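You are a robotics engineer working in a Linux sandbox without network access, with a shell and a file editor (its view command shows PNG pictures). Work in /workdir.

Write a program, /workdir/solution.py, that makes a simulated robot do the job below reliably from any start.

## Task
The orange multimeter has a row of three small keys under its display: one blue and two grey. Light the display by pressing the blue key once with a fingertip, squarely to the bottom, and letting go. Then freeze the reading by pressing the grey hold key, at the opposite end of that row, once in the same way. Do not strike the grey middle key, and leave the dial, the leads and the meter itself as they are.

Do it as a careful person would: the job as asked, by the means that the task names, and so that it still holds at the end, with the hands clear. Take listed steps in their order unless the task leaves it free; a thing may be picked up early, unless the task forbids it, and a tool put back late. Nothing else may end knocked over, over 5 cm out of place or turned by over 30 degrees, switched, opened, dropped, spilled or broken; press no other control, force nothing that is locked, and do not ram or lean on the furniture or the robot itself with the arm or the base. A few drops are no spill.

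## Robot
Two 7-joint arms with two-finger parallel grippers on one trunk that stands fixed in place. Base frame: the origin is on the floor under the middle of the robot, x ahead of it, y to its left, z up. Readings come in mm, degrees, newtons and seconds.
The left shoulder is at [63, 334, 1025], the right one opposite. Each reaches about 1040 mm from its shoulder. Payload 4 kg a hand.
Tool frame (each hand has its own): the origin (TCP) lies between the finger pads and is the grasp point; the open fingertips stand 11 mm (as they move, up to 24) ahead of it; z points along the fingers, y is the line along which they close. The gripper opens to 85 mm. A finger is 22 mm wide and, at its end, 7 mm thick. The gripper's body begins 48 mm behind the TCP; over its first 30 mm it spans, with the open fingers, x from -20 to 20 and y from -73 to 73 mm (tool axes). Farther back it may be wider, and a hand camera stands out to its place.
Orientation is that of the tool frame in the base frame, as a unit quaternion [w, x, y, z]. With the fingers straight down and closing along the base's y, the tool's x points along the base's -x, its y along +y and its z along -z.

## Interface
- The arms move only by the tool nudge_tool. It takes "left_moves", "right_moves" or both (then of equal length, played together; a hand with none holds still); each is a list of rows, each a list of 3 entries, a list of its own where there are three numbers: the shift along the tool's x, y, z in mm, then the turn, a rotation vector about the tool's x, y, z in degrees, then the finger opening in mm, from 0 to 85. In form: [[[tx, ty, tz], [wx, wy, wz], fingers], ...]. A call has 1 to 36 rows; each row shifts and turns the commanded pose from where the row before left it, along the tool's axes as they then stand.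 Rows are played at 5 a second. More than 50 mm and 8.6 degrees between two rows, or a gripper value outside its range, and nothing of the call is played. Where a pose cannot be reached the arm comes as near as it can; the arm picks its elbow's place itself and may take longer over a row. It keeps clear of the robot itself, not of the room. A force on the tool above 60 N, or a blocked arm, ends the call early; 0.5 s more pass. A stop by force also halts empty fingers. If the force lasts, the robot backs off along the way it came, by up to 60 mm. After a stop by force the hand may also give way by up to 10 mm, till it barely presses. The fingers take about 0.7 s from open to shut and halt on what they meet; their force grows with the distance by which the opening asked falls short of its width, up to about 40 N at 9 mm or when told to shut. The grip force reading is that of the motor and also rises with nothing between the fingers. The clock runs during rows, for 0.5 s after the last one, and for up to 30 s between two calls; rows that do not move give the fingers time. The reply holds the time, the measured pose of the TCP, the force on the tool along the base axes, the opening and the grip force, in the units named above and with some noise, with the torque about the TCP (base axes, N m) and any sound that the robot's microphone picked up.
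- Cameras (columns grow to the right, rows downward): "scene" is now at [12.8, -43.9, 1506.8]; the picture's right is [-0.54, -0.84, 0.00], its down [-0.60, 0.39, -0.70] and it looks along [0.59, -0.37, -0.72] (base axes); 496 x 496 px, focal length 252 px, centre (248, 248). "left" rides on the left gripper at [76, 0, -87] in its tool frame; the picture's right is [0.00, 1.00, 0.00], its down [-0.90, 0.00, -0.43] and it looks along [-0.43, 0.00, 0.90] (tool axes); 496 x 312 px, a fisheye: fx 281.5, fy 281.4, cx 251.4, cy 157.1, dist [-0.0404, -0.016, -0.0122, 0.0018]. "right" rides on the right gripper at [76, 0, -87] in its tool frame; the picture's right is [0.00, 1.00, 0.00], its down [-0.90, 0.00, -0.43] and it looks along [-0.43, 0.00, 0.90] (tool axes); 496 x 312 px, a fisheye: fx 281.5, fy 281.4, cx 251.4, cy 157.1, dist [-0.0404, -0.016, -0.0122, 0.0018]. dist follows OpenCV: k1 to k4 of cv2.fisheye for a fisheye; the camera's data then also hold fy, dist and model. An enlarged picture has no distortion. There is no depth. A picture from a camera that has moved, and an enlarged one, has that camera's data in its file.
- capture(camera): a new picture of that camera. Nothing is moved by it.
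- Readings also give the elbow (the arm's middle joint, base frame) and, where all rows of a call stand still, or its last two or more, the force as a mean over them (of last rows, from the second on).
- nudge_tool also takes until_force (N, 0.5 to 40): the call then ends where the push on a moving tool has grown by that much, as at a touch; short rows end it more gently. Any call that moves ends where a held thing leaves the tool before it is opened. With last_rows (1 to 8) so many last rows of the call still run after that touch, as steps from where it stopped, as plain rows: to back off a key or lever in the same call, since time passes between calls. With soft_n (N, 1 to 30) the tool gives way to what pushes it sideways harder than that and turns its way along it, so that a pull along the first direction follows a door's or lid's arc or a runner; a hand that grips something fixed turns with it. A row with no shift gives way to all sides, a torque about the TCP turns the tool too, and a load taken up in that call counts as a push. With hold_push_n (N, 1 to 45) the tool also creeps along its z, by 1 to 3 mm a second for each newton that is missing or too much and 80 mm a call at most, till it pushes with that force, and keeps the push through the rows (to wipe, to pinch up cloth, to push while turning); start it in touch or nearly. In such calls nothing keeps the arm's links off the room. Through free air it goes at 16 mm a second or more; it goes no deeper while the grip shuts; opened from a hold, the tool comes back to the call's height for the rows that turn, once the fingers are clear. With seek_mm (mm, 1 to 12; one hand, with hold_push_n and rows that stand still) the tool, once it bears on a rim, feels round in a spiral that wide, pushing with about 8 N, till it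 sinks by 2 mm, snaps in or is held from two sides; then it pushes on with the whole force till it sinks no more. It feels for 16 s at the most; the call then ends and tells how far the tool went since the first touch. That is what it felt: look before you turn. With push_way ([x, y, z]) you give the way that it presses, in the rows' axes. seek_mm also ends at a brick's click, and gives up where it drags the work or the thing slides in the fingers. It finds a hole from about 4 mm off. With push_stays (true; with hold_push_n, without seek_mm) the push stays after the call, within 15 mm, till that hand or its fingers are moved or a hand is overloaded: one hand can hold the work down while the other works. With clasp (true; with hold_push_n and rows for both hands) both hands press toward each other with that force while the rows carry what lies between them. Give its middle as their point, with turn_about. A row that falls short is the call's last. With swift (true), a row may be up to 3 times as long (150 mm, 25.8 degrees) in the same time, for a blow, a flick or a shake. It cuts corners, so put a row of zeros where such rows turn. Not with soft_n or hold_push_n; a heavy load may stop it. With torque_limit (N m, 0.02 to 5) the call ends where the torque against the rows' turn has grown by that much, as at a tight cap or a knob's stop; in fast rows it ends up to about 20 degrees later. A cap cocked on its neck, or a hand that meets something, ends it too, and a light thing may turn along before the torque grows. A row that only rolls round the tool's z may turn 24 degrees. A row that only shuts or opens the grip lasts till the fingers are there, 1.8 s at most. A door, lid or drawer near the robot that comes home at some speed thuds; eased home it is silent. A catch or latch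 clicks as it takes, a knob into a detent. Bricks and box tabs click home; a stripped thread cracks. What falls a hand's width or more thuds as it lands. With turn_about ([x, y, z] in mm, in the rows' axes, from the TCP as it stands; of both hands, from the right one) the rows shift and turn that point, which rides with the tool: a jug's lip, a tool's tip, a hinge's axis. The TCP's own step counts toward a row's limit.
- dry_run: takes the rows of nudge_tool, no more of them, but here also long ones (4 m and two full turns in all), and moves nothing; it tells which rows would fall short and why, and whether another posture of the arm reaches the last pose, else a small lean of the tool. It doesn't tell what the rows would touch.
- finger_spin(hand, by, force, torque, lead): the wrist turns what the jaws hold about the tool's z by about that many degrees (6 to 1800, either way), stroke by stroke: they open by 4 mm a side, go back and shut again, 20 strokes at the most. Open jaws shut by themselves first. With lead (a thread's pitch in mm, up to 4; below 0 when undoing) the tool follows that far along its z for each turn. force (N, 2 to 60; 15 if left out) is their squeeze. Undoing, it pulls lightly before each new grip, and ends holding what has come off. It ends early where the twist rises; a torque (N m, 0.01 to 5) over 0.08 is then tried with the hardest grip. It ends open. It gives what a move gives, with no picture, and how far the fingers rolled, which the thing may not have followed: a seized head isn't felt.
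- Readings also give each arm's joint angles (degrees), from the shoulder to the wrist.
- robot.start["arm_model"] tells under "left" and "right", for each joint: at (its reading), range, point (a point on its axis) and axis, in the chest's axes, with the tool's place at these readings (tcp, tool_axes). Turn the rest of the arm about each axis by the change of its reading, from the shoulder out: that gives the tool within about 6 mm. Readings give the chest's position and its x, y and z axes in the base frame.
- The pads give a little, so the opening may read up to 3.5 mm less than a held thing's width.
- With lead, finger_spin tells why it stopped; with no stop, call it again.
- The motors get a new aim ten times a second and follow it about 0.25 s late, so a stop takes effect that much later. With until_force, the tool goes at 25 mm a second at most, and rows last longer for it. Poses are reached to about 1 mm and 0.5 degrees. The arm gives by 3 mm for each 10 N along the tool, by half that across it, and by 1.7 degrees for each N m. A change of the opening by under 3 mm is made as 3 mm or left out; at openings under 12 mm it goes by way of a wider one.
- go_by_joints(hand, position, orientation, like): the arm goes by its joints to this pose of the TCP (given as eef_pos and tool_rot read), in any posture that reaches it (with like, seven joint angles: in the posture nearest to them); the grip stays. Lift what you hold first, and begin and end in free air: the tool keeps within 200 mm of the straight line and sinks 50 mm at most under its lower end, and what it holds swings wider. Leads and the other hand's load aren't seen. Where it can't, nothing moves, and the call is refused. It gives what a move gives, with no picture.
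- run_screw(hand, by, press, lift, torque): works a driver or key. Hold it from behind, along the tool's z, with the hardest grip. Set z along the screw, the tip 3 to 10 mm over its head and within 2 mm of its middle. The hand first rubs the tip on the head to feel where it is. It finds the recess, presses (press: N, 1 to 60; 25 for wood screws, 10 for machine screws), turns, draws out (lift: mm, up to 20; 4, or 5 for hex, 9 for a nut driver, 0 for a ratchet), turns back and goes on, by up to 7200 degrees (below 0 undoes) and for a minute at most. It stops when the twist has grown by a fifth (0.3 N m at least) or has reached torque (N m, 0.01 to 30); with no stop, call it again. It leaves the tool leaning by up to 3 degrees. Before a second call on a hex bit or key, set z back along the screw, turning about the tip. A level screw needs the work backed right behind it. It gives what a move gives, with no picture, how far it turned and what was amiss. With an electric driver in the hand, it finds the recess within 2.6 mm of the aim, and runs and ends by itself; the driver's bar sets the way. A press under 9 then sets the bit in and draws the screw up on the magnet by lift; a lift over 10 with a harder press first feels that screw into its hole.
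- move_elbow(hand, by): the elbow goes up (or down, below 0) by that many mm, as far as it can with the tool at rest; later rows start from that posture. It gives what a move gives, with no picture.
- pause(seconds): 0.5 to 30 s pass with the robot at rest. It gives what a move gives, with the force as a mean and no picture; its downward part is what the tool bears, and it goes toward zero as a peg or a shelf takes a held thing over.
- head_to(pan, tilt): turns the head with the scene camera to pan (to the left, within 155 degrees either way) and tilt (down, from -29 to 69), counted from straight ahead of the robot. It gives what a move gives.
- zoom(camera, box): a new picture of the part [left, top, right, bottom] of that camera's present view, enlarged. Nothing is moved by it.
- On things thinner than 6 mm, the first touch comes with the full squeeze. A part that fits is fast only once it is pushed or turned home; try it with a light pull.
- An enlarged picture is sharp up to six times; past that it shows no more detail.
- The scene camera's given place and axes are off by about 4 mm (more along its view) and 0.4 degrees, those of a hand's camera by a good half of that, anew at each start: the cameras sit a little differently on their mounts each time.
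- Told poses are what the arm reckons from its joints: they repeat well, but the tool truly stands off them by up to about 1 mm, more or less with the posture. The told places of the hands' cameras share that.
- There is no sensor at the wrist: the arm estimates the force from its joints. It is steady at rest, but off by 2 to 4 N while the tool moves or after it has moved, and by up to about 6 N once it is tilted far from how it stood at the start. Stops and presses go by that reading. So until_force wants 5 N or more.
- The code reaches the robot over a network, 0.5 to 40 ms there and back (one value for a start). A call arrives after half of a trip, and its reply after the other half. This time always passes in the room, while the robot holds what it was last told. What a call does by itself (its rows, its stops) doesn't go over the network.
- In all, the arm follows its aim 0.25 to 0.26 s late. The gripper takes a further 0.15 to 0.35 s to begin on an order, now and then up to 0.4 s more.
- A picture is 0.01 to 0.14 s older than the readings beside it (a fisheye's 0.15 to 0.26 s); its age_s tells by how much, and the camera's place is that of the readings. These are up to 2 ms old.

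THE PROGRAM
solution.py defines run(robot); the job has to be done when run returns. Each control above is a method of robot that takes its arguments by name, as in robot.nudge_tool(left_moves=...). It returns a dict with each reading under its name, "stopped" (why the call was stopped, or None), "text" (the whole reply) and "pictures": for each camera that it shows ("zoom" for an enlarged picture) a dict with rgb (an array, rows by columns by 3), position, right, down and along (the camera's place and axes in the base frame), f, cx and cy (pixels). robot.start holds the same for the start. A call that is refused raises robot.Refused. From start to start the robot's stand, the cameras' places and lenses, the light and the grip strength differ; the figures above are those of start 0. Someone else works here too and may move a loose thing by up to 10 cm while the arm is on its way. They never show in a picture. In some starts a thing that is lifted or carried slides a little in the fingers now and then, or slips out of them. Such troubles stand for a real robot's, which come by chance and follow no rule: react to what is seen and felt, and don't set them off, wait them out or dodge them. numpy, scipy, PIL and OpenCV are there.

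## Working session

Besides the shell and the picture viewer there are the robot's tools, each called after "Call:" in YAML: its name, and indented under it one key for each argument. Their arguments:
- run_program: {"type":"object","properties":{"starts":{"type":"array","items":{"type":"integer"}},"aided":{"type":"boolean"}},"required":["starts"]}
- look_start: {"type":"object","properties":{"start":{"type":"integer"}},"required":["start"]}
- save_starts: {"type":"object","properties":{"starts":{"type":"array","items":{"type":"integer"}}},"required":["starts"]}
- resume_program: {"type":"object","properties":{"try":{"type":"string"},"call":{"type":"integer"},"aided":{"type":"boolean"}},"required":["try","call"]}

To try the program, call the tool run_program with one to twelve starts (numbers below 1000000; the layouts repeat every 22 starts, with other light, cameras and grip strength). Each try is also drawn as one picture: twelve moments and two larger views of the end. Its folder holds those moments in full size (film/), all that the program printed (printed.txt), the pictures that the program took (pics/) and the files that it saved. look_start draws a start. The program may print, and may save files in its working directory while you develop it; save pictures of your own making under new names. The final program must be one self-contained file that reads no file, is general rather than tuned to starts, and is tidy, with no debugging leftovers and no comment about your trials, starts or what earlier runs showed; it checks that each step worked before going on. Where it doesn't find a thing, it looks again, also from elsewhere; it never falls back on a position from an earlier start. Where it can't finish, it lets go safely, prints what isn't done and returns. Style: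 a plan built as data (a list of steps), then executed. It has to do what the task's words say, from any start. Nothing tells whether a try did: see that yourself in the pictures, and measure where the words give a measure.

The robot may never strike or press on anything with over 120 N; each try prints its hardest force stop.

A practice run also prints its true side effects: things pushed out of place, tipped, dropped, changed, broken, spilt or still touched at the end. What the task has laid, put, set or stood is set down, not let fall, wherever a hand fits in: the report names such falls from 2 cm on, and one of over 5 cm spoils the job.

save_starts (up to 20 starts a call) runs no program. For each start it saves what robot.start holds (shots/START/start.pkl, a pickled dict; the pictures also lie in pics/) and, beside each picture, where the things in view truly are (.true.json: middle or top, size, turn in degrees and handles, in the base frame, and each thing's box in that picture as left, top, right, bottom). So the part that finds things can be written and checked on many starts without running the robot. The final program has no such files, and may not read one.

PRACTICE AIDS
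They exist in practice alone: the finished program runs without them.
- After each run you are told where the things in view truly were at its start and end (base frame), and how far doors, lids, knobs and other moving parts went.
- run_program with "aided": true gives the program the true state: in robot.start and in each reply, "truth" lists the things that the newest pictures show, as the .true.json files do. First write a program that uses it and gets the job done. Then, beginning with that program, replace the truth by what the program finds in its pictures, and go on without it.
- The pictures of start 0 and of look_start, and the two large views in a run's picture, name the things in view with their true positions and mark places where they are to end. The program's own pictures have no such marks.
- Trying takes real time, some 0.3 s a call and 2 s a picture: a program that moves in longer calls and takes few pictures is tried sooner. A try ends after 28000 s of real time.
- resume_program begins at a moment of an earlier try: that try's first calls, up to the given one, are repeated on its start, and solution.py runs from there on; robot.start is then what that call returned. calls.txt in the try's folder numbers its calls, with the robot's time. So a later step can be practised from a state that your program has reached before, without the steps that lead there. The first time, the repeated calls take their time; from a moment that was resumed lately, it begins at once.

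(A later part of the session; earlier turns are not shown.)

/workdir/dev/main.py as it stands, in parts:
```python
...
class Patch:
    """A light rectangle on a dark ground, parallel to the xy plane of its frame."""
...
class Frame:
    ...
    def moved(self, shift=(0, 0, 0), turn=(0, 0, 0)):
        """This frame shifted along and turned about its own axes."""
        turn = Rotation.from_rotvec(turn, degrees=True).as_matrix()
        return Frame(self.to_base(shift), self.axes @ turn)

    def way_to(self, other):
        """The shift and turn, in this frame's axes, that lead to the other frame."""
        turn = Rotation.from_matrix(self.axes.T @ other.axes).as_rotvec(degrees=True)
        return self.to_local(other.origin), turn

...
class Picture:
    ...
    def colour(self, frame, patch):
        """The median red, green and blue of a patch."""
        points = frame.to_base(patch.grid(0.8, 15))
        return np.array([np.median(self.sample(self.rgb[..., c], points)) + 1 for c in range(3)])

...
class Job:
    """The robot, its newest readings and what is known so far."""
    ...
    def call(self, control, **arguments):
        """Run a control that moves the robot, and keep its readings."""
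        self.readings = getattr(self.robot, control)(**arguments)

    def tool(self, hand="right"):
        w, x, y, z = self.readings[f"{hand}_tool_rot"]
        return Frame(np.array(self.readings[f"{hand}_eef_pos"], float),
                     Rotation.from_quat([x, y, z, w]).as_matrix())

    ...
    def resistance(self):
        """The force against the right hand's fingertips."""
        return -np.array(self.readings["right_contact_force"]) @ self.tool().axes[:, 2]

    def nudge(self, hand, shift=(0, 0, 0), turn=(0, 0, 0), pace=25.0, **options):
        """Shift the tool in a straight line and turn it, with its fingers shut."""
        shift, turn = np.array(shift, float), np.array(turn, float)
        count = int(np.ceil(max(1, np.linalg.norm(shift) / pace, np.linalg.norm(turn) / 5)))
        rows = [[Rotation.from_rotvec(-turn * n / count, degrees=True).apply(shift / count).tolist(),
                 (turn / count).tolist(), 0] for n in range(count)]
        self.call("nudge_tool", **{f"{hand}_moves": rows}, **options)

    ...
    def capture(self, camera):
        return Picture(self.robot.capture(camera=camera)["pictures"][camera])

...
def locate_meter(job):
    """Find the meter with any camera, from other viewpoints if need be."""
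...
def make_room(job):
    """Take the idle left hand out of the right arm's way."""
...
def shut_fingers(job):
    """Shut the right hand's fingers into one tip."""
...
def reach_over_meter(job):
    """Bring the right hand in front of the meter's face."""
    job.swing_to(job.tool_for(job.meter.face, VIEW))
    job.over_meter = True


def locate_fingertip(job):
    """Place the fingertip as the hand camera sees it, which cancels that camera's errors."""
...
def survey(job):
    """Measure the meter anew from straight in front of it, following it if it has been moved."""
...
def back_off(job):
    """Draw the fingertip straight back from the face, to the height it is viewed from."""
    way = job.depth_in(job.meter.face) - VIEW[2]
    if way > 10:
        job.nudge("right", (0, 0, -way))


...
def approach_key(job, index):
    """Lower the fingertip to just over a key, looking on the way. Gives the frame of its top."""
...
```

```bash
cd /workdir && ls -la dev && ls runs | sed 's/_start.*//' | sort | uniq -c && for s in 2013 2316 2821 3023; do echo == $s; cat runs/016_start$s/calls.txt | tr '\n' ';'; echo; done
```

```text
total 18236
drwxr-xr-x 2 agent agent    4096 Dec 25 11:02 .
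drwxr-xr-x 7 agent agent    4096 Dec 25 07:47 ..
-rw-r--r-- 1 agent agent    1243 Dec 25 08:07 ba.py
-rw-r--r-- 1 agent agent    1633 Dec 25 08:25 ba2.py
-rw-r--r-- 1 agent agent    2014 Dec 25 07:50 base.py
-rw-r--r-- 1 agent agent    1199 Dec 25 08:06 ev1.py
-rw-r--r-- 1 agent agent    1546 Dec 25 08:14 exp1.py
-rw-r--r-- 1 agent agent    1131 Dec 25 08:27 exp2.py
-rw-r--r-- 1 agent agent    1359 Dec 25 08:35 exp3.py
-rw-r--r-- 1 agent agent    1693 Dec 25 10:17 exp4.py
-rw-r--r-- 1 agent agent    1236 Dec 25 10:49 exp5.py
-rw-r--r-- 1 agent agent    1811 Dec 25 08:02 geo.py
-rw-r--r-- 1 agent agent    1055 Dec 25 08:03 geo2.py
-rw-r--r-- 1 agent agent     751 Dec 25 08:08 harness.py
-rw-r--r-- 1 agent agent     564 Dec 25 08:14 harness0.py
-rw-r--r-- 1 agent agent    1763 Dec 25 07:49 kin.py
-rw-r--r-- 1 agent agent 3389684 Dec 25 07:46 left_a.png
-rw-r--r-- 1 agent agent 1626758 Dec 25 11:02 m015.png
-rw-r--r-- 1 agent agent   25837 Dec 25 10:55 main.py
-rw-r--r-- 1 agent agent   24451 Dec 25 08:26 main_v1.py
-rw-r--r-- 1 agent agent     400 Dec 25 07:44 mont.py
-rw-r--r-- 1 agent agent     374 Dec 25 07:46 mont2.py
-rw-r--r-- 1 agent agent     937 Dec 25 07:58 path.py
-rw-r--r-- 1 agent agent    2013 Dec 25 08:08 rep.py
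-rw-r--r-- 1 agent agent    1425 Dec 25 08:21 rep2.py
-rw-r--r-- 1 agent agent     983 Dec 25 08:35 rep3.py
-rw-r--r-- 1 agent agent     590 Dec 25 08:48 rep4.py
-rw-r--r-- 1 agent agent 2835901 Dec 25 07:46 right_a.png
-rw-r--r-- 1 agent agent 3442718 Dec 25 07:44 scene_a.png
-rw-r--r-- 1 agent agent 3625657 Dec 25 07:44 scene_b.png
-rw-r--r-- 1 agent agent 1632145 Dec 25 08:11 t.png
-rw-r--r-- 1 agent agent    1004 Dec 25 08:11 t.py
-rw-r--r-- 1 agent agent     861 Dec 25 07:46 tab.py
-rw-r--r-- 1 agent agent 1925913 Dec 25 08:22 v1.png
-rw-r--r-- 1 agent agent    1045 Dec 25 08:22 v1.py
-rw-r--r-- 1 agent agent    1929 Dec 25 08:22 v2.py
-rw-r--r-- 1 agent agent    1657 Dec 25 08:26 v3.py
-rw-r--r-- 1 agent agent     491 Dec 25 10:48 v4.py
-rw-r--r-- 1 agent agent     639 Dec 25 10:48 v5.py
      1 002
      1 004
      1 005
      6 006
      2 007
      2 008
      6 009
      3 010
      4 011
      3 012
      6 013
      4 014
     12 015
     12 016
== 2013
1 0.1 s capture;2 0.1 s zoom;3 2.1 s nudge_tool;4 3.6 s nudge_tool;5 7.8 s go_by_joints;6 21.1 s go_by_joints;7 21.1 s capture;8 21.2 s zoom;9 21.2 s capture;10 21.3 s zoom;11 25.8 s nudge_tool;12 25.8 s capture;13 25.8 s zoom;14 27.7 s nudge_tool;15 27.8 s capture;16 27.8 s zoom;17 29.6 s nudge_tool;18 31.3 s nudge_tool;19 33.1 s nudge_tool;20 33.1 s capture;21 33.1 s zoom;22 33.5 s capture;23 33.5 s zoom;24 38.1 s nudge_tool;25 38.1 s capture;26 38.1 s zoom;27 40.0 s nudge_tool;28 40.1 s capture;29 40.1 s zoom;30 41.9 s nudge_tool;31 42.6 s nudge_tool;32 44.5 s nudge_tool;33 46.3 s nudge_tool;34 46.3 s capture;35 46.4 s zoom;
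== 2316
1 0.0 s capture;2 0.1 s zoom;3 1.7 s nudge_tool;4 3.4 s nudge_tool;5 6.6 s go_by_joints;6 20.3 s go_by_joints;7 20.4 s capture;8 20.4 s zoom;9 20.5 s capture;10 20.5 s zoom;11 25.2 s nudge_tool;12 25.2 s capture;13 25.3 s zoom;14 27.2 s nudge_tool;15 27.2 s capture;16 27.3 s zoom;17 29.1 s nudge_tool;18 30.8 s nudge_tool;19 32.6 s nudge_tool;20 32.6 s capture;21 32.7 s zoom;22 32.9 s capture;23 33.0 s zoom;24 37.5 s nudge_tool;25 37.5 s capture;26 37.5 s zoom;27 39.4 s nudge_tool;28 39.5 s capture;29 39.5 s zoom;30 41.3 s nudge_tool;31 42.0 s nudge_tool;32 43.7 s nudge_tool;33 45.6 s nudge_tool;34 45.6 s capture;35 45.7 s zoom;
== 2821
1 0.0 s capture;2 0.1 s zoom;3 2.1 s nudge_tool;4 3.7 s nudge_tool;5 8.0 s go_by_joints;6 21.5 s go_by_joints;7 21.5 s capture;8 21.5 s zoom;9 21.6 s capture;10 21.6 s zoom;11 26.2 s nudge_tool;12 26.3 s capture;13 26.3 s zoom;14 28.2 s nudge_tool;15 28.2 s capture;16 28.2 s zoom;17 30.0 s nudge_tool;18 31.7 s nudge_tool;19 33.4 s nudge_tool;20 33.4 s capture;21 33.5 s zoom;22 33.8 s capture;23 33.8 s zoom;24 38.2 s nudge_tool;25 38.3 s capture;26 38.3 s zoom;27 40.2 s nudge_tool;28 40.2 s capture;29 40.2 s zoom;30 42.0 s nudge_tool;31 43.7 s nudge_tool;32 45.5 s nudge_tool;33 45.5 s capture;34 45.5 s zoom;
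== 3023
1 0.1 s capture;2 0.1 s zoom;3 1.8 s nudge_tool;4 3.4 s nudge_tool;5 8.0 s go_by_joints;6 21.2 s go_by_joints;7 21.2 s capture;8 21.3 s zoom;9 21.3 s capture;10 21.4 s zoom;11 25.6 s nudge_tool;12 25.7 s capture;13 25.7 s zoom;14 27.6 s nudge_tool;15 27.6 s capture;16 27.6 s zoom;17 29.4 s nudge_tool;18 30.2 s nudge_tool;19 31.9 s nudge_tool;20 33.8 s nudge_tool;21 33.8 s capture;22 33.8 s zoom;23 34.1 s capture;24 34.1 s zoom;25 38.8 s nudge_tool;26 38.8 s capture;27 38.9 s zoom;28 40.7 s nudge_tool;29 40.8 s capture;30 40.8 s zoom;31 42.6 s nudge_tool;32 44.3 s nudge_tool;33 46.1 s nudge_tool;34 46.1 s capture;35 46.2 s zoom;
```

```bash
cd /workdir && for f in harness.py harness0.py exp3.py exp4.py exp5.py rep3.py rep4.py rep.py; do echo "=== $f"; cat dev/$f; done; ls runs/013_start3 runs/012*; head -c 2500 runs/013_start3/printed.txt
```

```text
=== harness.py


# ======== practice harness
import pickle as _pk
_run = run
class _Rec:
    def __init__(s, robot):
        s._r = robot; s.start = robot.start; s.Refused = robot.Refused; s.log = [('start', {}, robot.start)]
    def __getattr__(s, n):
        def f(**k):
            try: r = getattr(s._r, n)(**k)
            except s.Refused as e:
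                s.log.append((n, k, {'refused': str(e)})); raise
            s.log.append((n, k, r)); return r
        return f
_pk_push = push_key
def push_key(job, key):
    job.robot.log.append(('key', {}, {'origin': key.origin, 'axes': key.axes, 'tip': job.fingertip}))
    return _pk_push(job, key)
def run(robot):
    rec = _Rec(robot)
    try: _run(rec)
    finally: _pk.dump(rec.log, open('rec.pkl', 'wb'))
=== harness0.py


# ======== practice harness
import pickle as _pk
class _Rec:
    def __init__(s, robot):
        s._r = robot; s.start = robot.start; s.Refused = robot.Refused; s.log = [('start', {}, robot.start)]
    def __getattr__(s, n):
        def f(**k):
            try: r = getattr(s._r, n)(**k)
            except s.Refused as e:
                s.log.append((n, k, {'refused': str(e)})); raise
            s.log.append((n, k, r)); return r
        return f
def run(robot):
    rec = _Rec(robot)
    try: _run(rec)
    finally: _pk.dump(rec.log, open('rec.pkl', 'wb'))
=== exp3.py


# ======== parity experiment with the real stroke
def _mark(job, tag, **d):
    job.robot.log.append((tag, {}, d))
def _run(robot):
    global PRESS_PACE, STROKE
    job = Job(robot)
    locate_meter(job); make_room(job); shut_fingers(job); reach_over_meter(job); locate_fingertip(job)
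    def tint():
        c = job.capture('right').colour(job.meter.face, Patch((-24., 22., 3.4), (3., 6.))); job.robot.log.pop()
        return c[1] / c[2]
    for block, (pace, stroke) in enumerate([(4.5, 6), (3.0, 6), (7, 6), (4.5, 4), (4.5, 9)]):
        survey(job)
        key = approach_key(job, job.meter.blue)
        if block == 0: print('tip', job.fingertip, 'tint', tint())
        PRESS_PACE, STROKE = pace, stroke
        for rep in range(12 if block < 3 else 4):
            n0 = len(robot.log); before = job.readings
            try: push_key(job, key)
            except Trouble as e: print(e)
            calls = [r for _, _, r in robot.log[n0:]]; a = dict(job.readings); a['heard'] = ' '.join(r.get('heard', '') for r in calls)
            job.nudge('right', (0, 0, -15 - 2.5 * len(calls))); b = job.readings
            job.nudge('right', (0, 0, -7 - job.depth_in(key)))
            _mark(job, 'stroke', speed=(pace, stroke), n=len(calls), before=before, a=a, b=b, tint=tint(), origin=key.origin, axes=key.axes, tip=job.fingertip)
        back_off(job)
=== exp4.py


# ======== stroke statistics
CONFIGS = [(70, 6.5, 0), (21, 5.5, 0), (10, 5.5, 0)]
ROUNDS = 6
def _run(robot):
    job = Job(robot)
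    locate_meter(job); make_room(job); shut_fingers(job); reach_over_meter(job); locate_fingertip(job)
    def tint():
        c = job.capture('right').colour(job.meter.face, Patch((-24., 22., 3.4), (3., 6.)))
        return c[1] / c[2]
    out = []; t0 = None; lit = False
    for rnd in range(ROUNDS):
        for ci, cfg in enumerate(CONFIGS):
            if ci == 0:
                back_off(job); survey(job)
                key = approach_key(job, job.meter.blue)
                t0 = t0 or tint()
            speed, d, guard = cfg
            for rep in range(7):
                way = d - job.depth_in(key); n = max(1, round(way / speed * 5)); rest = job.push()
                job.call('nudge_tool', right_moves=[[[0, 0, way / n], [0, 0, 0], 0]] * n, **({'until_force': 25} if guard else {})); a = job.readings
                depth, force = job.depth_in(key), job.push() - rest
                job.nudge('right', (0, 0, -22)); b = job.readings
                job.nudge('right', (0, 0, -7 - job.depth_in(key)))
                ca, cb = a.get('heard', '').count('click'), b.get('heard', '').count('click')
                lit = not lit; bad = False
                if (ca, cb) != (2 if speed > 50 else 1, 0) or rep in (3, 6):
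                    now = tint() > 1.15 * t0; bad = now != lit; lit = now
                now = [t['now'] for t in a['truth'] if t['name'] == 'multimeter light key']
                out.append((cfg, ca, cb, bad, depth, force, now[0] if now else None))
            del robot.log[1:]
    robot.log[:] = [out]
    back_off(job)
=== exp5.py


# ======== recovery tests
import dataclasses as _dc
def _wrong(job, shift, turn):
    F = job.meter.face; R = Rotation.from_rotvec([0, 0, turn], degrees=True).as_matrix()
    job.meter = _dc.replace(job.meter, face=Frame(F.origin + shift, R @ F.axes))
_real_run = run
def _run(robot):
    global approach_key
    case = int(abs(robot.start['left_eef_pos'][0]) * 10) % 1 
    case = CASES[[round(robot.start['left_eef_pos'][0]), ][0] % len(CASES)]
    print('case', case)
    shift, turn, blind = case
    spot = Job.spot_meter; count = [0]
    def blind_spot(self, cameras):
        count[0] += 1
        found = spot(self, cameras)
        if count[0] <= blind:
            print('   blind look', cameras, 'would find', bool(found)); return None
        return found
    Job.spot_meter = blind_spot
    PLAN.insert(1, ('corrupt', _wrong, np.array(shift), turn))
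    real = approach_key; n = [0]
    def approach_key(job, index):
        n[0] += 1
        if n[0] == 1: _wrong(job, np.array([16., 17., 0]), 0)
        if n[0] == 3: _wrong(job, np.array([-20., 25., 0]), 10)
        return real(job, index)
    _real_run(robot)
CASES = [((-70., 70., 0), 20, 6), ((0., 100., 0), -25, 0), ((-100., 0., 0), 0, 3), ((70., 60., 0), 15, 1)]
=== rep3.py
from main import *
from rep2 import tool,tr
import pickle,glob,sys,collections
tot=collections.defaultdict(collections.Counter)
for f in sorted(glob.glob(f'runs/{sys.argv[1]}*/rec.pkl')):
    L=pickle.load(open(f,'rb')); print('==',f,open(f.replace('rec.pkl','printed.txt')).read().strip()[:200]); lit=False; out=collections.defaultdict(list)
    t0=float(open(f.replace('rec.pkl','printed.txt')).read().split('tint')[1].split()[0])
    for n,k,r in L:
        if n=='stroke':
            K=Frame(r['origin'],r['axes']); a,b=r['a'],r['b']; now=r['tint']>1.15*t0
            p=K.to_local(tool(a).to_base(r['tip']))
            c=f"c{a.get('heard','').count('click')}{b.get('heard','').count('click') or ''}{'T' if now!=lit else '-'}"+('+'*(r.get('n',1)-1)); lit=now
            out[r['speed']].append(f"{p[2]:.1f}/{tr(a,'light key')['now']}/{c}"); tot[r['speed']][c]+=1
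    if len(sys.argv)>2:
        for s,o in out.items(): print('  ',s,*o)
for s,c in tot.items(): print(s,dict(c))
=== rep4.py
import pickle,glob,sys,collections,numpy as np
tot=collections.defaultdict(list)
for f in sorted(sum([glob.glob(f'runs/{p}*/rec.pkl') for p in sys.argv[1:]],[])):
    out=pickle.load(open(f,'rb'))[0]
    print(f,len(out),'bad',[(o[0],o[1],o[2]) for o in out if o[3]])
    for o in out: tot[o[0]].append(o)
for c,v in tot.items():
    print(c,len(v),dict(collections.Counter(f"c{o[1]}{o[2] or ''}{'-' if o[3] else ''}" for o in v)),f'depth {np.mean([o[4] for o in v]):.1f} F {np.mean([o[5] for o in v]):.1f}±{np.std([o[5] for o in v]):.1f} minkey',min(o[6] for o in v if o[6] is not None))
=== rep.py
from main import *
import pickle,sys,glob
np.set_printoptions(suppress=True,precision=1,linewidth=220,floatmode='fixed')
def tr(r,n):
    for t in r.get('truth',[]):
        if t['name']=='multimeter '+n: return t
def tool(r):
    w,x,y,z=r['right_tool_rot']; return Frame(np.array(r['right_eef_pos']),Rotation.from_quat([x,y,z,w]).as_matrix())
for f in sorted(glob.glob(f'runs/{sys.argv[1]}*/rec.pkl')):
    L=pickle.load(open(f,'rb')); print('==',f,len(L),'calls; pics',sum(n in('zoom','capture') for n,_,_ in L), 'clock',[r['clock'] for _,_,r in L if 'clock' in r][-1])
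    last=None;nk=0
    for i,(n,k,r) in enumerate(L):
        if 'refused' in r: print('REFUSED',n,r)
        if r.get('stopped'): print('STOP',i,n,r['stopped'])
        if n=='key':
            name=('light key','hold key')[min(nk,1)]; nk+=1
            K=Frame(r['origin'],r['axes']); tip=r['tip']; seq=[]; f0=-np.array(last['right_contact_force'])@K.axes[:,2]
            t0=tr(last,name)
            for n2,k2,r2 in L[i+1:]:
                if n2!='nudge_tool': break
                T=tool(r2); p=K.to_local(T.to_base(tip)); t=tr(r2,name)
                seq.append((p,t and t['now'],r2.get('heard'),-np.array(r2['right_contact_force'])@K.axes[:,2]-f0,T,k2['right_moves'][0][0][2],t))
            c=[j for j,s in enumerate(seq) if s[2]]
            deep=[s for s in seq if s[5]>0][-1]
            msg=f'  {name} tip{tip-FINGERTIP} clicks{c} n={len(seq)} '+' '.join(f'{s[0][2]:.1f}'+(f'/{s[1]}' if s[1] is not None else '') for s in seq[max(0,(c or [3])[0]-2):-1])+f' F={deep[3]:.1f} lat{deep[0][:2]}'
            if t0:
                h=np.array(t0['handles'][0]); T=deep[4]; l=T.to_local(h)
                msg+=f' trueoff{l[:2]} tilt {np.degrees(np.arccos(min(1,T.axes[:,2]@t0["axis"]/np.linalg.norm(t0["axis"])))):.1f} give {np.linalg.norm(np.subtract(deep[6]["centre"],t0["centre"])):.1f}'
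            print(msg)
        if 'right_eef_pos' in r: last=r
        if 'heard' in r and r['heard']!='click': print('HEARD',i,r['heard'])
runs/012_start13:
calls.txt
film
film.png
pics
printed.txt
rec.pkl
solution.py

runs/012_start20:
calls.txt
film
film.png
pics
printed.txt
rec.pkl
solution.py

runs/012_start22:
calls.txt
film
film.png
pics
printed.txt
rec.pkl
solution.py

runs/013_start3:
calls.txt
film
film.png
pics
printed.txt
rec.pkl
solution.py
```

```bash
cd /workdir && (cd dev; ls) >/dev/null; for p in 009 010 011 012 013; do echo "#### $p"; grep -h "^CONFIGS\|^ROUNDS" runs/${p}*/solution.py | sort -u; python3 dev/rep4.py $p 2>&1 | cut -c1-400 | tail -14; done; for p in 007 008; do echo "### $p"; python3 dev/rep3.py $p 2>&1 | cut -c1-300 | tail; done
```

```text
#### 009
Traceback (most recent call last):
  File "/workdir/dev/rep4.py", line 5, in <module>
    print(f,len(out),'bad',[(o[0],o[1],o[2]) for o in out if o[3]])
                                                             ~^^^
KeyError: 3
#### 010
Traceback (most recent call last):
  File "/workdir/dev/rep4.py", line 5, in <module>
    print(f,len(out),'bad',[(o[0],o[1],o[2]) for o in out if o[3]])
                                                             ~^^^
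KeyError: 3
#### 011
Traceback (most recent call last):
  File "/workdir/dev/rep4.py", line 5, in <module>
    print(f,len(out),'bad',[(o[0],o[1],o[2]) for o in out if o[3]])
                                                             ~^^^
KeyError: 3
#### 012
CONFIGS = [(21, 6, 0), (21, 8, 0), (13, 8, 0), (8, 6.5, 0), (8, 8, 0), (5, 7, 0), (75, 8, 0), (16, 7, 1)]
ROUNDS = 5
runs/012_start13/rec.pkl 280 bad [((21, 8, 0), 2, 0), ((8, 8, 0), 1, 0), ((8, 8, 0), 2, 0), ((21, 8, 0), 1, 0), ((8, 8, 0), 1, 0), ((8, 8, 0), 1, 0)]
runs/012_start20/rec.pkl 280 bad [((21, 8, 0), 2, 0), ((8, 8, 0), 2, 0), ((21, 8, 0), 2, 0), ((13, 8, 0), 2, 0), ((13, 8, 0), 1, 0), ((21, 6, 0), 2, 0), ((5, 7, 0), 2, 0), ((16, 7, 1), 2, 0), ((8, 8, 0), 1, 0)]
runs/012_start22/rec.pkl 280 bad [((21, 8, 0), 2, 0), ((13, 8, 0), 1, 0), ((8, 8, 0), 2, 0), ((21, 8, 0), 1, 0), ((5, 7, 0), 2, 0), ((8, 8, 0), 1, 0), ((8, 6.5, 0), 1, 0), ((5, 7, 0), 1, 0)]
(21, 6, 0) 105 {'c11': 1, 'c1': 86, 'c2': 17, 'c2-': 1} depth 3.8 F 4.1±1.0 minkey 1.5
(21, 8, 0) 105 {'c3': 1, 'c1': 84, 'c2-': 4, 'c2': 14, 'c1-': 2} depth 4.8 F 5.7±1.0 minkey -0.0
(13, 8, 0) 105 {'c1': 96, 'c2': 5, 'c11': 1, 'c2-': 1, 'c1-': 2} depth 4.7 F 5.5±1.0 minkey 1.5
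(8, 6.5, 0) 105 {'c1': 94, 'c2': 6, 'c11': 1, 'c3': 1, 'c21': 1, 'c4': 1, 'c1-': 1} depth 4.0 F 4.4±1.0 minkey 1.5
(8, 8, 0) 105 {'c1': 88, 'c1-': 5, 'c2': 5, 'c2-': 3, 'c3': 2, 'c21': 1, 'c11': 1} depth 4.7 F 5.7±1.1 minkey 1.5
(5, 7, 0) 105 {'c1': 93, 'c11': 4, 'c2': 3, 'c3': 1, 'c21': 1, 'c2-': 2, 'c1-': 1} depth 4.3 F 4.9±1.2 minkey 1.5
(75, 8, 0) 105 {'c2': 103, 'c1': 1, 'c3': 1} depth 5.0 F 5.3±1.0 minkey 1.5
(16, 7, 1) 105 {'c2': 14, 'c1': 90, 'c2-': 1} depth 4.4 F 4.6±1.1 minkey 1.5
#### 013
CONFIGS = [(70, 6.5, 0), (21, 5.5, 0), (10, 5.5, 0)]
ROUNDS = 6
runs/013_start11/rec.pkl 126 bad []
runs/013_start18/rec.pkl 126 bad [((21, 5.5, 0), 2, 0), ((21, 5.5, 0), 2, 0)]
runs/013_start22/rec.pkl 126 bad []
runs/013_start23/rec.pkl 126 bad []
runs/013_start3/rec.pkl 126 bad [((21, 5.5, 0), 2, 0)]
runs/013_start9/rec.pkl 126 bad []
(70, 6.5, 0) 252 {'c2': 246, 'c1': 3, 'c3': 3} depth 4.2 F 4.5±1.1 minkey 1.5
(21, 5.5, 0) 252 {'c1': 221, 'c2': 25, 'c2-': 3, 'c11': 3} depth 3.5 F 3.8±1.1 minkey 1.3
(10, 5.5, 0) 252 {'c1': 247, 'c2': 3, 'c11': 2} depth 3.5 F 3.9±1.0 minkey 1.3
### 007
### 008
== runs/008_start2/rec.pkl Stopped: the display is not lit.
Not done: check that the display is lit; press the hold key; check that the display is still lit.
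Traceback (most recent call last):
  File "/workdir/dev/rep3.py", line 7, in <module>
    t0=float(open(f.replace('rec.pkl','printed.txt')).read().split('tint')[1].split()[0])
             ~~~~~~~~~~~~~~~~~~~~~~~~~~~~~~~~~~~~~~~~~~~~~~~~~~~~~~~~~~~~~^^^
IndexError: list index out of range
```

```bash
cd /workdir && python3 - <<'E'
import pickle,glob,sys
sys.path.insert(0,'dev')
f=glob.glob('runs/014*/rec.pkl')[0]
L=pickle.load(open(f,'rb'))
for i,(n,k,r) in enumerate(L):
    if r.get('heard'):
        print(i,n,k); print(r['text'][:1500]); print([t for t in r['truth'] if 'multimeter' in t['name']]); break
E
```

```text
55 nudge_tool {'right_moves': [[[0.0, 0.0, 2.111709143974926], [0.0, 0.0, 0.0], 0], [[0.0, 0.0, 2.111709143974926], [0.0, 0.0, 0.0], 0], [[0.0, 0.0, 2.111709143974926], [0.0, 0.0, 0.0], 0], [[0.0, 0.0, 2.111709143974926], [0.0, 0.0, 0.0], 0], [[0.0, 0.0, 2.111709143974926], [0.0, 0.0, 0.0], 0], [[0.0, 0.0, 2.111709143974926], [0.0, 0.0, 0.0], 0]]}
clock: 56.1
left_eef_pos: [543.9, 216.1, 1126.6]
left_tool_rot: [0.17, 0.038, 0.962, -0.211]
left_contact_force: [-1.7, -0.6, -0.8]
left_ft_torque: [-0.05, -0.26, 0.14]
left_gripper_width: 0.0
left_grip_force: 21.6
left_joint angles: [-47.2, 20.2, -62.9, 86.9, -3.4, 59.7, 175.3]
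left_elbow: [149.1, 438.9, 1421.9]
right_eef_pos: [640.6, -318.4, 902.7]
right_tool_rot: [0.234, 0.354, 0.901, -0.093]
right_contact_force: [-0.7, -0.3, 3.5]
right_ft_torque: [0.32, 0.05, 0.19]
right_gripper_width: 0.0
right_grip_force: 16.5
right_joint angles: [31.9, 36.7, 28.9, 95.0, 11.3, 34.5, 118.0]
right_elbow: [278.9, -200.9, 1360.0]
right joints allow a turn about the tool's z of: [350.0, -90.0]
chest position: [-0.1, 0.2, 1024.7]
chest axes: [[1.0, 0.0, 0.0001], [0.0, 1.0, -0.0001], [-0.0001, 0.0001, 1.0]]
head pan, tilt: [0.1, 29.9]
heard: click
[{'name': 'multimeter light key', 'centre': [648.0, -326.0, 879.0], 'handles': [[647.0, -325.0, 880.0]], 'moves': 'slides', 'axis': [0.35, -0.32, -0.88], 'now': 1.5, 'shut_open': [0.0, 2.0]}, {'name': 'multimeter hold key', 'centre': [680.0, -290.0, 880.0], 'handles': [[679.0, -289.0, 882.0]], 'moves': 'slides', 'axis': [0.35, -0.32, -0.88], 'now': -0.0, 'shut_open': [0.0, 2.0]}, {'name': 'multimeter max key', 'centre': [663.0, -308.0, 880.0], 'handles': [[663.0, -307.0, 882.0]], 'moves': 'slides', 'axis': [0.35, -0.32, -0.88], 'now': -0.0, 'shut_open': [0.0, 2.0]}, {'name': 'multimeter', 'centre': [663.0, -308.0, 853.0], 'size': [99.0, 212.0, 43.0], 'yaw': -133.0, 'tilt': 28, 'foot_top_z': [783.0, 922.0]}, {'name': 'multimeter dial', 'centre': [629.0, -275.0, 856.0], 'handles': [[627.0, -274.0, 861.0]], 'moves': 'turns', 'axis': [0.35, -0.32, -0.88], 'pivot': [630.0, -276.0, 854.0], 'now': 45.0, 'shut_open': [0.0, 135.0]}]
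```

```bash
cd /workdir && for p in 009 010 011; do echo "#### $p"; f=$(ls -d runs/${p}*|head -1); sed -n '/======== parity\|======== stroke\|======== .*experiment/,/======== practice/p' $f/solution.py | head -40; python3 dev/rep3.py $p 2>&1 | cut -c1-220 | grep -v '^==' | tail -9; done
```

```text
#### 009
# ======== calibration experiment
def _t(r, name):
    for t in r.get('truth', []):
        if t['name'] == 'multimeter ' + name: return t
def _mark(job, tag, **d):
    job.robot.log.append((tag, {}, d))
def _run(robot):
    global NEAR
    NEAR = 12.0
    job = Job(robot)
    locate_meter(job); make_room(job); shut_fingers(job); reach_over_meter(job)
    survey(job)
    tool = job.tool()
    _mark(job, 'pads', reading=job.readings); job.close_up(tool.moved(PAD_PLACE, PAD_TURN), [PADS])
    for which, name in (('blue', 'light key'), ('hold', 'hold key')):
        _mark(job, 'survey', name=name)
        survey(job)
        _mark(job, 'approach', name=name)
        key = approach_key(job, job.meter.blue if which == "blue" else 2 - job.meter.blue)
        _mark(job, 'pads', reading=job.readings); job.close_up(job.tool().moved(PAD_PLACE, PAD_TURN), [PADS])
        _mark(job, 'probe', name=name, origin=key.origin, axes=key.axes)
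        job.nudge('right', (0, 0, 3))
        for n in range(30):
            job.nudge('right', (0, 0, 0.5))
            if _t(job.readings, name)['now'] > 0.05: break
        job.nudge('right', (0, 0, -7))
        tests = [(3, 1), (4, 1), (5, 1), (6, 1), (4, 3), (5, 3), (6, 3), (4, 8), (5, 8), (6, 8)]
        for d, n in tests:
            _mark(job, 'stroke', name=name, d=d, n=n, before=job.readings)
            job.call('nudge_tool', right_moves=[[[0, 0, (6.7 + d) / n], [0, 0, 0], 0]] * n)
            job.call('nudge_tool', right_moves=[[[0, 0, -(6.7 + d)], [0, 0, 0], 0]])
        back_off(job)


# ======== practice harness
Traceback (most recent call last):
  File "/workdir/dev/rep3.py", line 7, in <module>
    t0=float(open(f.replace('rec.pkl','printed.txt')).read().split('tint')[1].split()[0])
             ~~~~~~~~~~~~~~~~~~~~~~~~~~~~~~~~~~~~~~~~~~~~~~~~~~~~~~~~~~~~~^^^
IndexError: list index out of range
#### 010
# ======== parity experiment
def _mark(job, tag, **d):
    job.robot.log.append((tag, {}, d))
def _run(robot):
    job = Job(robot)
    locate_meter(job); make_room(job); shut_fingers(job); reach_over_meter(job); locate_fingertip(job)
    survey(job)
    key = approach_key(job, job.meter.blue)
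    def tint():
        c = job.capture('right').colour(job.meter.face, Patch((-24., 22., 3.4), (3., 6.))); job.robot.log.pop()
        return c[1] / c[2]
    print('tip', job.fingertip, 'tint', tint())
    for rep in range(5):
        for speed in (60, 20, 10, 5, 3):
            p = key.to_local(job.tool().to_base(job.fingertip))
            way = np.array([0, 0, 5.5]) - p
            n = int(np.clip(round(way[2] / speed * 5), 1, 36))
            before = job.readings
            job.call('nudge_tool', right_moves=[[(way / n).tolist(), [0, 0, 0], 0]] * n); a = job.readings
            job.call('nudge_tool', right_moves=[[[0, 0, -12.5], [0, 0, 0], 0]]); b = job.readings
            _mark(job, 'stroke', speed=speed, before=before, a=a, b=b, tint=tint(), origin=key.origin, axes=key.axes, tip=job.fingertip)
    back_off(job)


# ======== practice harness
60 {'c2T': 14, 'c1T': 1}
20 {'c1T': 14, 'c2T': 1}
10 {'c11T': 1, 'c1T': 14}
5 {'c1T': 15}
3 {'c11T': 3, 'c1T': 9, 'c11-': 1, 'c1-': 2}
#### 011
# ======== parity experiment with the real stroke
def _mark(job, tag, **d):
    job.robot.log.append((tag, {}, d))
def _run(robot):
    global PRESS_PACE, STROKE
    job = Job(robot)
    locate_meter(job); make_room(job); shut_fingers(job); reach_over_meter(job); locate_fingertip(job)
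    def tint():
        c = job.capture('right').colour(job.meter.face, Patch((-24., 22., 3.4), (3., 6.))); job.robot.log.pop()
        return c[1] / c[2]
    for block, (pace, stroke) in enumerate([(4.5, 6), (3.0, 6), (7, 6), (4.5, 4), (4.5, 9)]):
        survey(job)
        key = approach_key(job, job.meter.blue)
        if block == 0: print('tip', job.fingertip, 'tint', tint())
        PRESS_PACE, STROKE = pace, stroke
        for rep in range(12 if block < 3 else 4):
            n0 = len(robot.log); before = job.readings
            try: push_key(job, key)
            except Trouble as e: print(e)
            calls = [r for _, _, r in robot.log[n0:]]; a = dict(job.readings); a['heard'] = ' '.join(r.get('heard', '') for r in calls)
            job.nudge('right', (0, 0, -15 - 2.5 * len(calls))); b = job.readings
            job.nudge('right', (0, 0, -7 - job.depth_in(key)))
            _mark(job, 'stroke', speed=(pace, stroke), n=len(calls), before=before, a=a, b=b, tint=tint(), origin=key.origin, axes=key.axes, tip=job.fingertip)
        back_off(job)


# ======== practice harness
(4.5, 6) {'c1T': 44, 'c1T+': 3, 'c2-': 1}
(3.0, 6) {'c1T+': 5, 'c1T': 42, 'c2-': 1}
(7, 6) {'c1T': 26, 'c2-': 4, 'c2T': 11, 'c1T+': 3, 'c2T+': 3, 'c1T++': 1}
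(4.5, 4) {'c1T+': 10, 'c1T': 5, 'c2-+': 1}
(4.5, 9) {'c1T': 16}
```

```bash
cd /workdir && python3 - <<'E'
import pickle,glob
for f in sorted(glob.glob('runs/013*/rec.pkl')):
    out=pickle.load(open(f,'rb'))[0]
    for cfg in [(21,5.5,0),(10,5.5,0)]:
        v=[o for o in out if o[0]==cfg]
        print(f[9:16],cfg[0],''.join(('X' if o[3] else ('.' if (o[1],o[2])==(1,0) else 'r' if o[2] else str(o[1])))+(' ' if i%7==6 else '') for i,o in enumerate(v)), 'depth %.1f'%(sum(o[4] for o in v)/len(v)))
for f in sorted(glob.glob('runs/012*/rec.pkl')):
    out=pickle.load(open(f,'rb'))[0]
    print(f[9:16]); s=''.join(('X' if o[3] else ('.' if (o[1],o[2])==(1,0) else 'r' if o[2] else str(o[1])))+(' ' if i%7==6 else '')+('\n' if i%56==55 else '') for i,o in enumerate(out)); print(s)
E
```

```text
start11 21 ....... ....... ....... 2222... ....... 2.2.2..  depth 3.4
start11 10 ....... ....... ....... ....2.. ....... .......  depth 3.4
start18 21 ....... ....... ....... .X..... 2.2.2.2 ..X....  depth 3.3
start18 10 ....... ....... ....... ....... 2...... .......  depth 3.2
start22 21 ....... .2..... 22222.. ....... ....... r....r.  depth 3.6
start22 10 ....... ....... ....... ....... ....... .......  depth 3.6
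start23 21 ....... ....... ......2 ....... ....... .2.....  depth 3.8
start23 10 ....... ......r ....... ....... ....... .......  depth 3.8
start3/ 21 ....... ....... ..r2.X. 2...... ....... .......  depth 3.6
start3/ 10 ....... ....... ....... ....... ....... ...2...  depth 3.6
start9/ 21 ....... ....... 2..2... ....... ....... 2.....2  depth 3.6
start9/ 10 ....... ....... ....... ....... ....... ....r..  depth 3.6
start13
r....2. 3...X.. .2..... ....... ......X ..r...r 2222222 2..2..2 
.2..... ....... ......2 22..r.2 ....2.X ....... 222222. ....... 
......2 2.....X .2..... ....... 3..2... ....... 2222222 ...2... 
..2.... ....... ....... ...2.3. ......X ....... 2222222 2...... 
....... ....2.. ....... ....... ......X ....... 2222222 ......2 

start20
....... 2X..... ....... ....... ....... ....... 2222222 2...2.2 
....... .2....2 r..2..2 ..r...2 .22Xr.. .r23r.. 2222222 ......2 
2222222 222.2.X ....X.X 4...... ...3... ......2 2222222 ...2... 
.X..2.. .2..... ....... ......2 ....... .X..... 2222222 .X..... 
..2.... ....... ....... ....... ......X ....... 2222222 ....... 

start22
....2.. ....... ....... ....... ....... ....... 3222222 22..2.. 
....... .X.2... ......X ....... .r2..X. .r..... 2222222 ....... 
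.2..... ......X ....... ....... ....... ...X... 2222222 ....... 
....... ..2...2 ....... ....... ......X ....... 2222222 ....... 
...2.2. .....2. ....... ......X ....... .2....X 2222222 ....... 
```

```bash
cd /workdir && cp solution.py dev/main_v2_final.py && cat > dev/exp6.py <<'E'


# ======== contact geometry statistics
VARIANTS = {
 'flat':   ((0, 0, 0), (0, 0)),
 'ty4':    ((0, 4, 0), (0, 0)),
 'edgex':  ((0, -6, 0), (10, 0)),
 'tx4':    ((4, 0, 0), (0, 0)),
 'roll20': ((0, 0, 20), (0, 0)),
 'corner': ((5, -5, 0), (10, 5)),
}
ROUNDS, REPS, DEPTH, SPEED = 2, 6, 8.0, 8.0
def _run(robot):
    rng = np.random.default_rng(int(abs(robot.start['left_eef_pos'][0]) * 10))
    job = Job(robot)
    locate_meter(job); make_room(job); shut_fingers(job); reach_over_meter(job); locate_fingertip(job)
    def tint():
        c = job.capture('right').colour(job.meter.face, Patch((-24., 22., 3.4), (3., 6.)))
        return c[1] / c[2]
    def now(r):
        v = [t['now'] for t in r.get('truth', []) if t['name'] == 'multimeter light key']
        return v[0] if v else None
    def clicks(): return job.readings.get('heard', '').count('click')
    out = []; t0 = None; lit = False
    for rnd in range(ROUNDS):
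        back_off(job); survey(job)
        key = approach_key(job, job.meter.blue)
        t0 = t0 or tint()
        for name, (turn, off) in VARIANTS.items():
            for rep in range(REPS):
                jit, jt = rng.uniform(-.7, .7, 2), rng.uniform(-.7, .7, 3)
                R = Rotation.from_rotvec(np.add(turn, jt), degrees=True).as_matrix()
                low = max((R @ (x - off[0], y - off[1], 0))[2] for x in (max(-11, off[0] - 5), min(11, off[0] + 5)) for y in (-7, 7))
                def pose(d): return key.moved((*jit, d - low), np.add(turn, jt)).moved(-job.fingertip - (*off, 0))
                job.nudge('right', *job.tool().way_to(pose(-7)))
                down = R.T @ (0, 0, 1.); rest = job.resistance()
                job.nudge('right', down * (DEPTH + 7), pace=SPEED / 5); ca = clicks(); n1 = now(job.readings); force = job.resistance() - rest
                job.call('nudge_tool', right_moves=[[(down * s).tolist(), [0, 0, 0], 0] for s in [-.3] * 5 + [.3] * 5 + [-.3] * 5 + [.3] * 5]); ch = clicks(); n2 = now(job.readings)
                job.nudge('right', -22 * down); cb = clicks()
                t = tint(); state = t > 1.15 * t0; bad = state == lit; lit = state
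                out.append((name, ca, ch, cb, bad, n1, n2, force, t / t0))
            del robot.log[1:]
    robot.log[:] = [out]
    back_off(job)
E
cat > dev/rep6.py <<'E'
import pickle,glob,sys,collections,numpy as np
tot=collections.defaultdict(list)
for f in sorted(sum([glob.glob(f'runs/{p}*/rec.pkl') for p in sys.argv[1:]],[])):
    out=pickle.load(open(f,'rb'))[0]
    if not isinstance(out,list): print(f,'incomplete'); continue
    for o in out: tot[o[0]].append(o)
for c,v in tot.items():
    print(c,len(v),'BAD',sum(o[4] for o in v),dict(collections.Counter(f"{o[1]}/{o[2]}/{o[3]}{'-' if o[4] else ''}" for o in v)),f'F {np.mean([o[7] for o in v]):.1f}','keys',dict(collections.Counter([o[5] for o in v]+[o[6] for o in v])), 'tint gap %.2f %.2f'%(max([o[8] for o in v if o[8]<1.15],default=0),min([o[8] for o in v if o[8]>1.15],default=0)))
E
cat dev/main.py dev/exp6.py dev/harness0.py > solution.py
```

```text
(no output)
```

Call:
run_program:
  starts: [11,18,22]
  aided: true

```text
start 11: the program ran to its end; ended at 657 s after 388 calls; force stops 0; side effects: none; picture: runs/017_start11/film.png
truly, at the start (base frame, mm): multimeter light key middle [596.0, -325.0, 881.0], slid to -0.0 (shut 0.0, open 2.0); multimeter hold key middle [629.0, -290.0, 881.0], slid to -0.0 (shut 0.0, open 2.0); multimeter max key middle [612.0, -307.0, 881.0], slid to -0.0 (shut 0.0, open 2.0); red lead plug middle [528.0, -266.0, 843.0], turned -133.0 degrees; red test probe middle [459.0, -351.0, 786.0], turned 95.0 degrees; black test probe middle [422.0, -202.0, 786.0], turned 21.0 degrees; multimeter dial middle [578.0, -275.0, 857.0], turned to 45.0 degrees (shut 0.0, open 135.0); red test lead middle [353.0, -385.0, 728.0]; multimeter middle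 [612.0, -307.0, 853.0], turned -133.0 degrees; grey spare lead middle [557.0, -393.0, 782.0]; black test lead middle [336.0, -269.0, 689.0]; backlight strip middle [645.0, -18.0, 804.0], turned -90.0 degrees; backlight strip middle [645.0, -50.0, 804.0], turned -90.0 degrees; backlight strip middle [645.0, 14.0, 804.0], turned -90.0 degrees; power board mains plug middle [484.0, 216.0, 824.0], turned -90.0 degrees; backlight strip middle [645.0, -82.0, 804.0], turned -90.0 degrees
truly, at the end (base frame, mm): multimeter light key middle [602.0, -320.0, 878.0], slid to -0.0 (shut 0.0, open 2.0); multimeter hold key middle [632.0, -283.0, 877.0], slid to -0.0 (shut 0.0, open 2.0); multimeter max key middle [617.0, -301.0, 878.0], slid to -0.0 (shut 0.0, open 2.0); multimeter dial middle [579.0, -272.0, 856.0], turned to 45.0 degrees (shut 0.0, open 135.0); red lead plug middle [528.0, -266.0, 844.0], turned -129.0 degrees; black lead plug middle [540.0, -252.0, 844.0], turned -129.0 degrees; multimeter middle [616.0, -301.0, 851.0], turned -129.0 degrees; lid middle [723.0, -454.0, 1055.0], turned -150.0 degrees; water bottle middle [723.0, -454.0, 976.0], turned -150.0 degrees; red test probe middle [459.0, -352.0, 786.0], turned 95.0 degrees; grey spare lead middle [557.0, -393.0, 782.0]; black test probe middle [422.0, -202.0, 786.0], turned 21.0 degrees; black spare lead middle [688.0, -212.0, 782.0]; backlight strip middle [645.0, -114.0, 804.0], turned -90.0 degrees; black power adapter middle [604.0, -449.0, 794.0], turned -84.0 degrees; backlight strip middle [645.0, -82.0, 804.0], turned -90.0 degrees
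truly, parts that move: multimeter light key slides from 0 (shut) to 2 (open) mm: -0 at the start, -0 to 1.5 on the way, -0 at the end; multimeter hold key slides from 0 (shut) to 2 (open) mm: -0 at the start, -0 to -0 on the way, -0 at the end; multimeter max key slides from 0 (shut) to 2 (open) mm: -0 at the start, -0 to -0 on the way, -0 at the end; multimeter dial turns from 0 (shut) to 135 (open) degrees: 45 at the start, 45 to 45 on the way, 45 at the end

start 18: the program ran to its end; ended at 654 s after 388 calls; force stops 0; side effects: none; picture: runs/017_start18/film.png
truly, at the start (base frame, mm): multimeter light key middle [646.0, -325.0, 881.0], slid to -0.0 (shut 0.0, open 2.0); multimeter hold key middle [679.0, -290.0, 881.0], slid to -0.0 (shut 0.0, open 2.0); multimeter max key middle [662.0, -307.0, 881.0], slid to -0.0 (shut 0.0, open 2.0); red test probe middle [509.0, -351.0, 786.0], turned 95.0 degrees; power board mains plug middle [534.0, 216.0, 824.0], turned -90.0 degrees; multimeter dial middle [628.0, -275.0, 857.0], turned to 45.0 degrees (shut 0.0, open 135.0); lid middle [773.0, -454.0, 1055.0], turned -150.0 degrees; black test probe middle [472.0, -202.0, 786.0], turned 21.0 degrees; multimeter middle [662.0, -307.0, 853.0], turned -133.0 degrees; red test lead middle [403.0, -385.0, 728.0]; grey spare lead middle [607.0, -393.0, 782.0]; backlight strip middle [695.0, -18.0, 804.0], turned -90.0 degrees; backlight strip middle [695.0, 46.0, 804.0], turned -90.0 degrees; backlight strip middle [695.0, 14.0, 804.0], turned -90.0 degrees; backlight strip middle [695.0, -50.0, 804.0], turned -90.0 degrees; water bottle middle [773.0, -454.0, 976.0], turned -150.0 degrees
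truly, at the end (base frame, mm): multimeter light key middle [651.0, -317.0, 879.0], slid to -0.0 (shut 0.0, open 2.0); multimeter hold key middle [682.0, -281.0, 877.0], slid to -0.0 (shut 0.0, open 2.0); multimeter max key middle [667.0, -299.0, 878.0], slid to -0.0 (shut 0.0, open 2.0); multimeter dial middle [629.0, -269.0, 856.0], turned to 45.0 degrees (shut 0.0, open 135.0); red lead plug middle [578.0, -262.0, 844.0], turned -130.0 degrees; black lead plug middle [590.0, -248.0, 844.0], turned -130.0 degrees; multimeter middle [665.0, -299.0, 851.0], turned -130.0 degrees; lid middle [773.0, -454.0, 1055.0], turned -150.0 degrees; water bottle middle [773.0, -454.0, 976.0], turned -150.0 degrees; red test probe middle [510.0, -352.0, 786.0], turned 95.0 degrees; grey spare lead middle [607.0, -393.0, 782.0]; black test probe middle [472.0, -202.0, 786.0], turned 21.0 degrees; black spare lead middle [738.0, -212.0, 782.0]; backlight strip middle [695.0, -114.0, 804.0], turned -90.0 degrees; black power adapter middle [654.0, -449.0, 794.0], turned -84.0 degrees; backlight strip middle [695.0, -82.0, 804.0], turned -90.0 degrees
truly, parts that move: multimeter light key slides from 0 (shut) to 2 (open) mm: -0 at the start, -0 to 1.5 on the way, -0 at the end; multimeter hold key slides from 0 (shut) to 2 (open) mm: -0 at the start, -0 to -0 on the way, -0 at the end; multimeter max key slides from 0 (shut) to 2 (open) mm: -0 at the start, -0 to -0 on the way, -0 at the end; multimeter dial turns from 0 (shut) to 135 (open) degrees: 45 at the start, 45 to 45 on the way, 45 at the end

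start 22: the program ran to its end; ended at 670 s after 391 calls; force stops 0; side effects: none; picture: runs/017_start22/film.png
truly, at the start (base frame, mm): multimeter light key middle [696.0, -375.0, 881.0], slid to -0.0 (shut 0.0, open 2.0); multimeter hold key middle [729.0, -340.0, 881.0], slid to -0.0 (shut 0.0, open 2.0); multimeter max key middle [712.0, -357.0, 881.0], slid to -0.0 (shut 0.0, open 2.0); power board mains plug middle [584.0, 166.0, 824.0], turned -90.0 degrees; backlight strip middle [745.0, -4.0, 804.0], turned -90.0 degrees; backlight strip middle [745.0, -36.0, 804.0], turned -90.0 degrees; red lead plug middle [628.0, -316.0, 843.0], turned -133.0 degrees; backlight strip middle [745.0, -68.0, 804.0], turned -90.0 degrees; backlight strip middle [745.0, 28.0, 804.0], turned -90.0 degrees; black test probe middle [521.0, -252.0, 786.0], turned 21.0 degrees; backlight strip middle [745.0, -100.0, 804.0], turned -90.0 degrees; black lead plug middle [641.0, -303.0, 843.0], turned -133.0 degrees; red test probe middle [559.0, -402.0, 786.0], turned 95.0 degrees; backlight strip middle [745.0, -132.0, 804.0], turned -90.0 degrees; multimeter dial middle [678.0, -325.0, 857.0], turned to 45.0 degrees (shut 0.0, open 135.0); backlight strip middle [745.0, -164.0, 804.0], turned -90.0 degrees
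truly, at the end (base frame, mm): multimeter light key middle [716.0, -352.0, 879.0], slid to -0.0 (shut 0.0, open 2.0); multimeter hold key middle [747.0, -318.0, 864.0], slid to -0.0 (shut 0.0, open 2.0); multimeter max key middle [732.0, -335.0, 871.0], slid to -0.0 (shut 0.0, open 2.0); red lead plug middle [640.0, -295.0, 858.0], turned -133.0 degrees; multimeter dial middle [691.0, -304.0, 856.0], turned to 45.0 degrees (shut 0.0, open 135.0); black lead plug middle [652.0, -282.0, 852.0], turned -133.0 degrees; multimeter middle [723.0, -338.0, 846.0], turned -133.0 degrees; lid middle [823.0, -504.0, 1055.0], turned -150.0 degrees; water bottle middle [823.0, -504.0, 976.0], turned -150.0 degrees; hanging cord plug middle [799.0, -461.0, 857.0], turned 180.0 degrees; black spare lead middle [788.0, -263.0, 782.0]; backlight strip middle [745.0, -164.0, 804.0], turned -90.0 degrees; power board mains plug middle [584.0, 166.0, 824.0], turned -90.0 degrees; grey spare lead middle [657.0, -443.0, 782.0]; red test probe middle [559.0, -402.0, 786.0], turned 95.0 degrees; black test probe middle [522.0, -252.0, 786.0], turned 21.0 degrees
truly, parts that move: multimeter light key slides from 0 (shut) to 2 (open) mm: -0 at the start, -0 to 1.5 on the way, -0 at the end; multimeter hold key slides from 0 (shut) to 2 (open) mm: -0 at the start, -0 to -0 on the way, -0 at the end; multimeter max key slides from 0 (shut) to 2 (open) mm: -0 at the start, -0 to -0 on the way, -0 at the end; multimeter dial turns from 0 (shut) to 135 (open) degrees: 45 at the start, 45 to 45 on the way, 45 at the end; multimeter tilt stand turns from 0 (shut) to 45 (open) degrees: -0 at the start, -0 to -0 on the way, -0 at the end
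```

```bash
cd /workdir && cp dev/main.py solution.py; python3 dev/rep6.py 017
```

```text
flat 36 BAD 2 {'1/0/1': 7, '1/0/0': 27, '1/0/0-': 1, '0/0/0-': 1} F 5.5 keys {1.5: 70, -0.0: 2} tint gap 1.02 1.53
ty4 36 BAD 11 {'1/0/0': 16, '1/0/1': 6, '2/0/0-': 2, '2/0/0': 1, '2/0/1': 1, '1/0/1-': 1, '1/0/0-': 1, '1/1/1': 1, '2/0/1-': 1, '0/0/0-': 6} F 5.1 keys {1.5: 60, -0.0: 12} tint gap 1.03 1.53
edgex 36 BAD 7 {'1/0/0': 25, '1/0/0-': 1, '1/0/1': 4, '0/0/0-': 6} F 4.8 keys {1.5: 60, -0.0: 12} tint gap 0.99 1.54
tx4 36 BAD 7 {'1/0/0': 28, '1/0/0-': 1, '1/0/1': 1, '0/0/0-': 6} F 5.1 keys {1.5: 60, -0.0: 12} tint gap 0.99 1.54
roll20 36 BAD 8 {'1/0/0': 17, '1/0/1': 6, '3/0/0': 1, '2/0/0-': 1, '2/0/1': 1, '2/0/0': 2, '1/0/0-': 1, '1/1/0': 1, '0/0/0-': 6} F 5.3 keys {1.5: 60, -0.0: 12} tint gap 0.98 1.54
corner 36 BAD 7 {'1/0/0': 24, '1/0/1': 5, '0/0/0-': 7} F 4.1 keys {1.5: 58, -0.0: 14} tint gap 0.99 1.55
```

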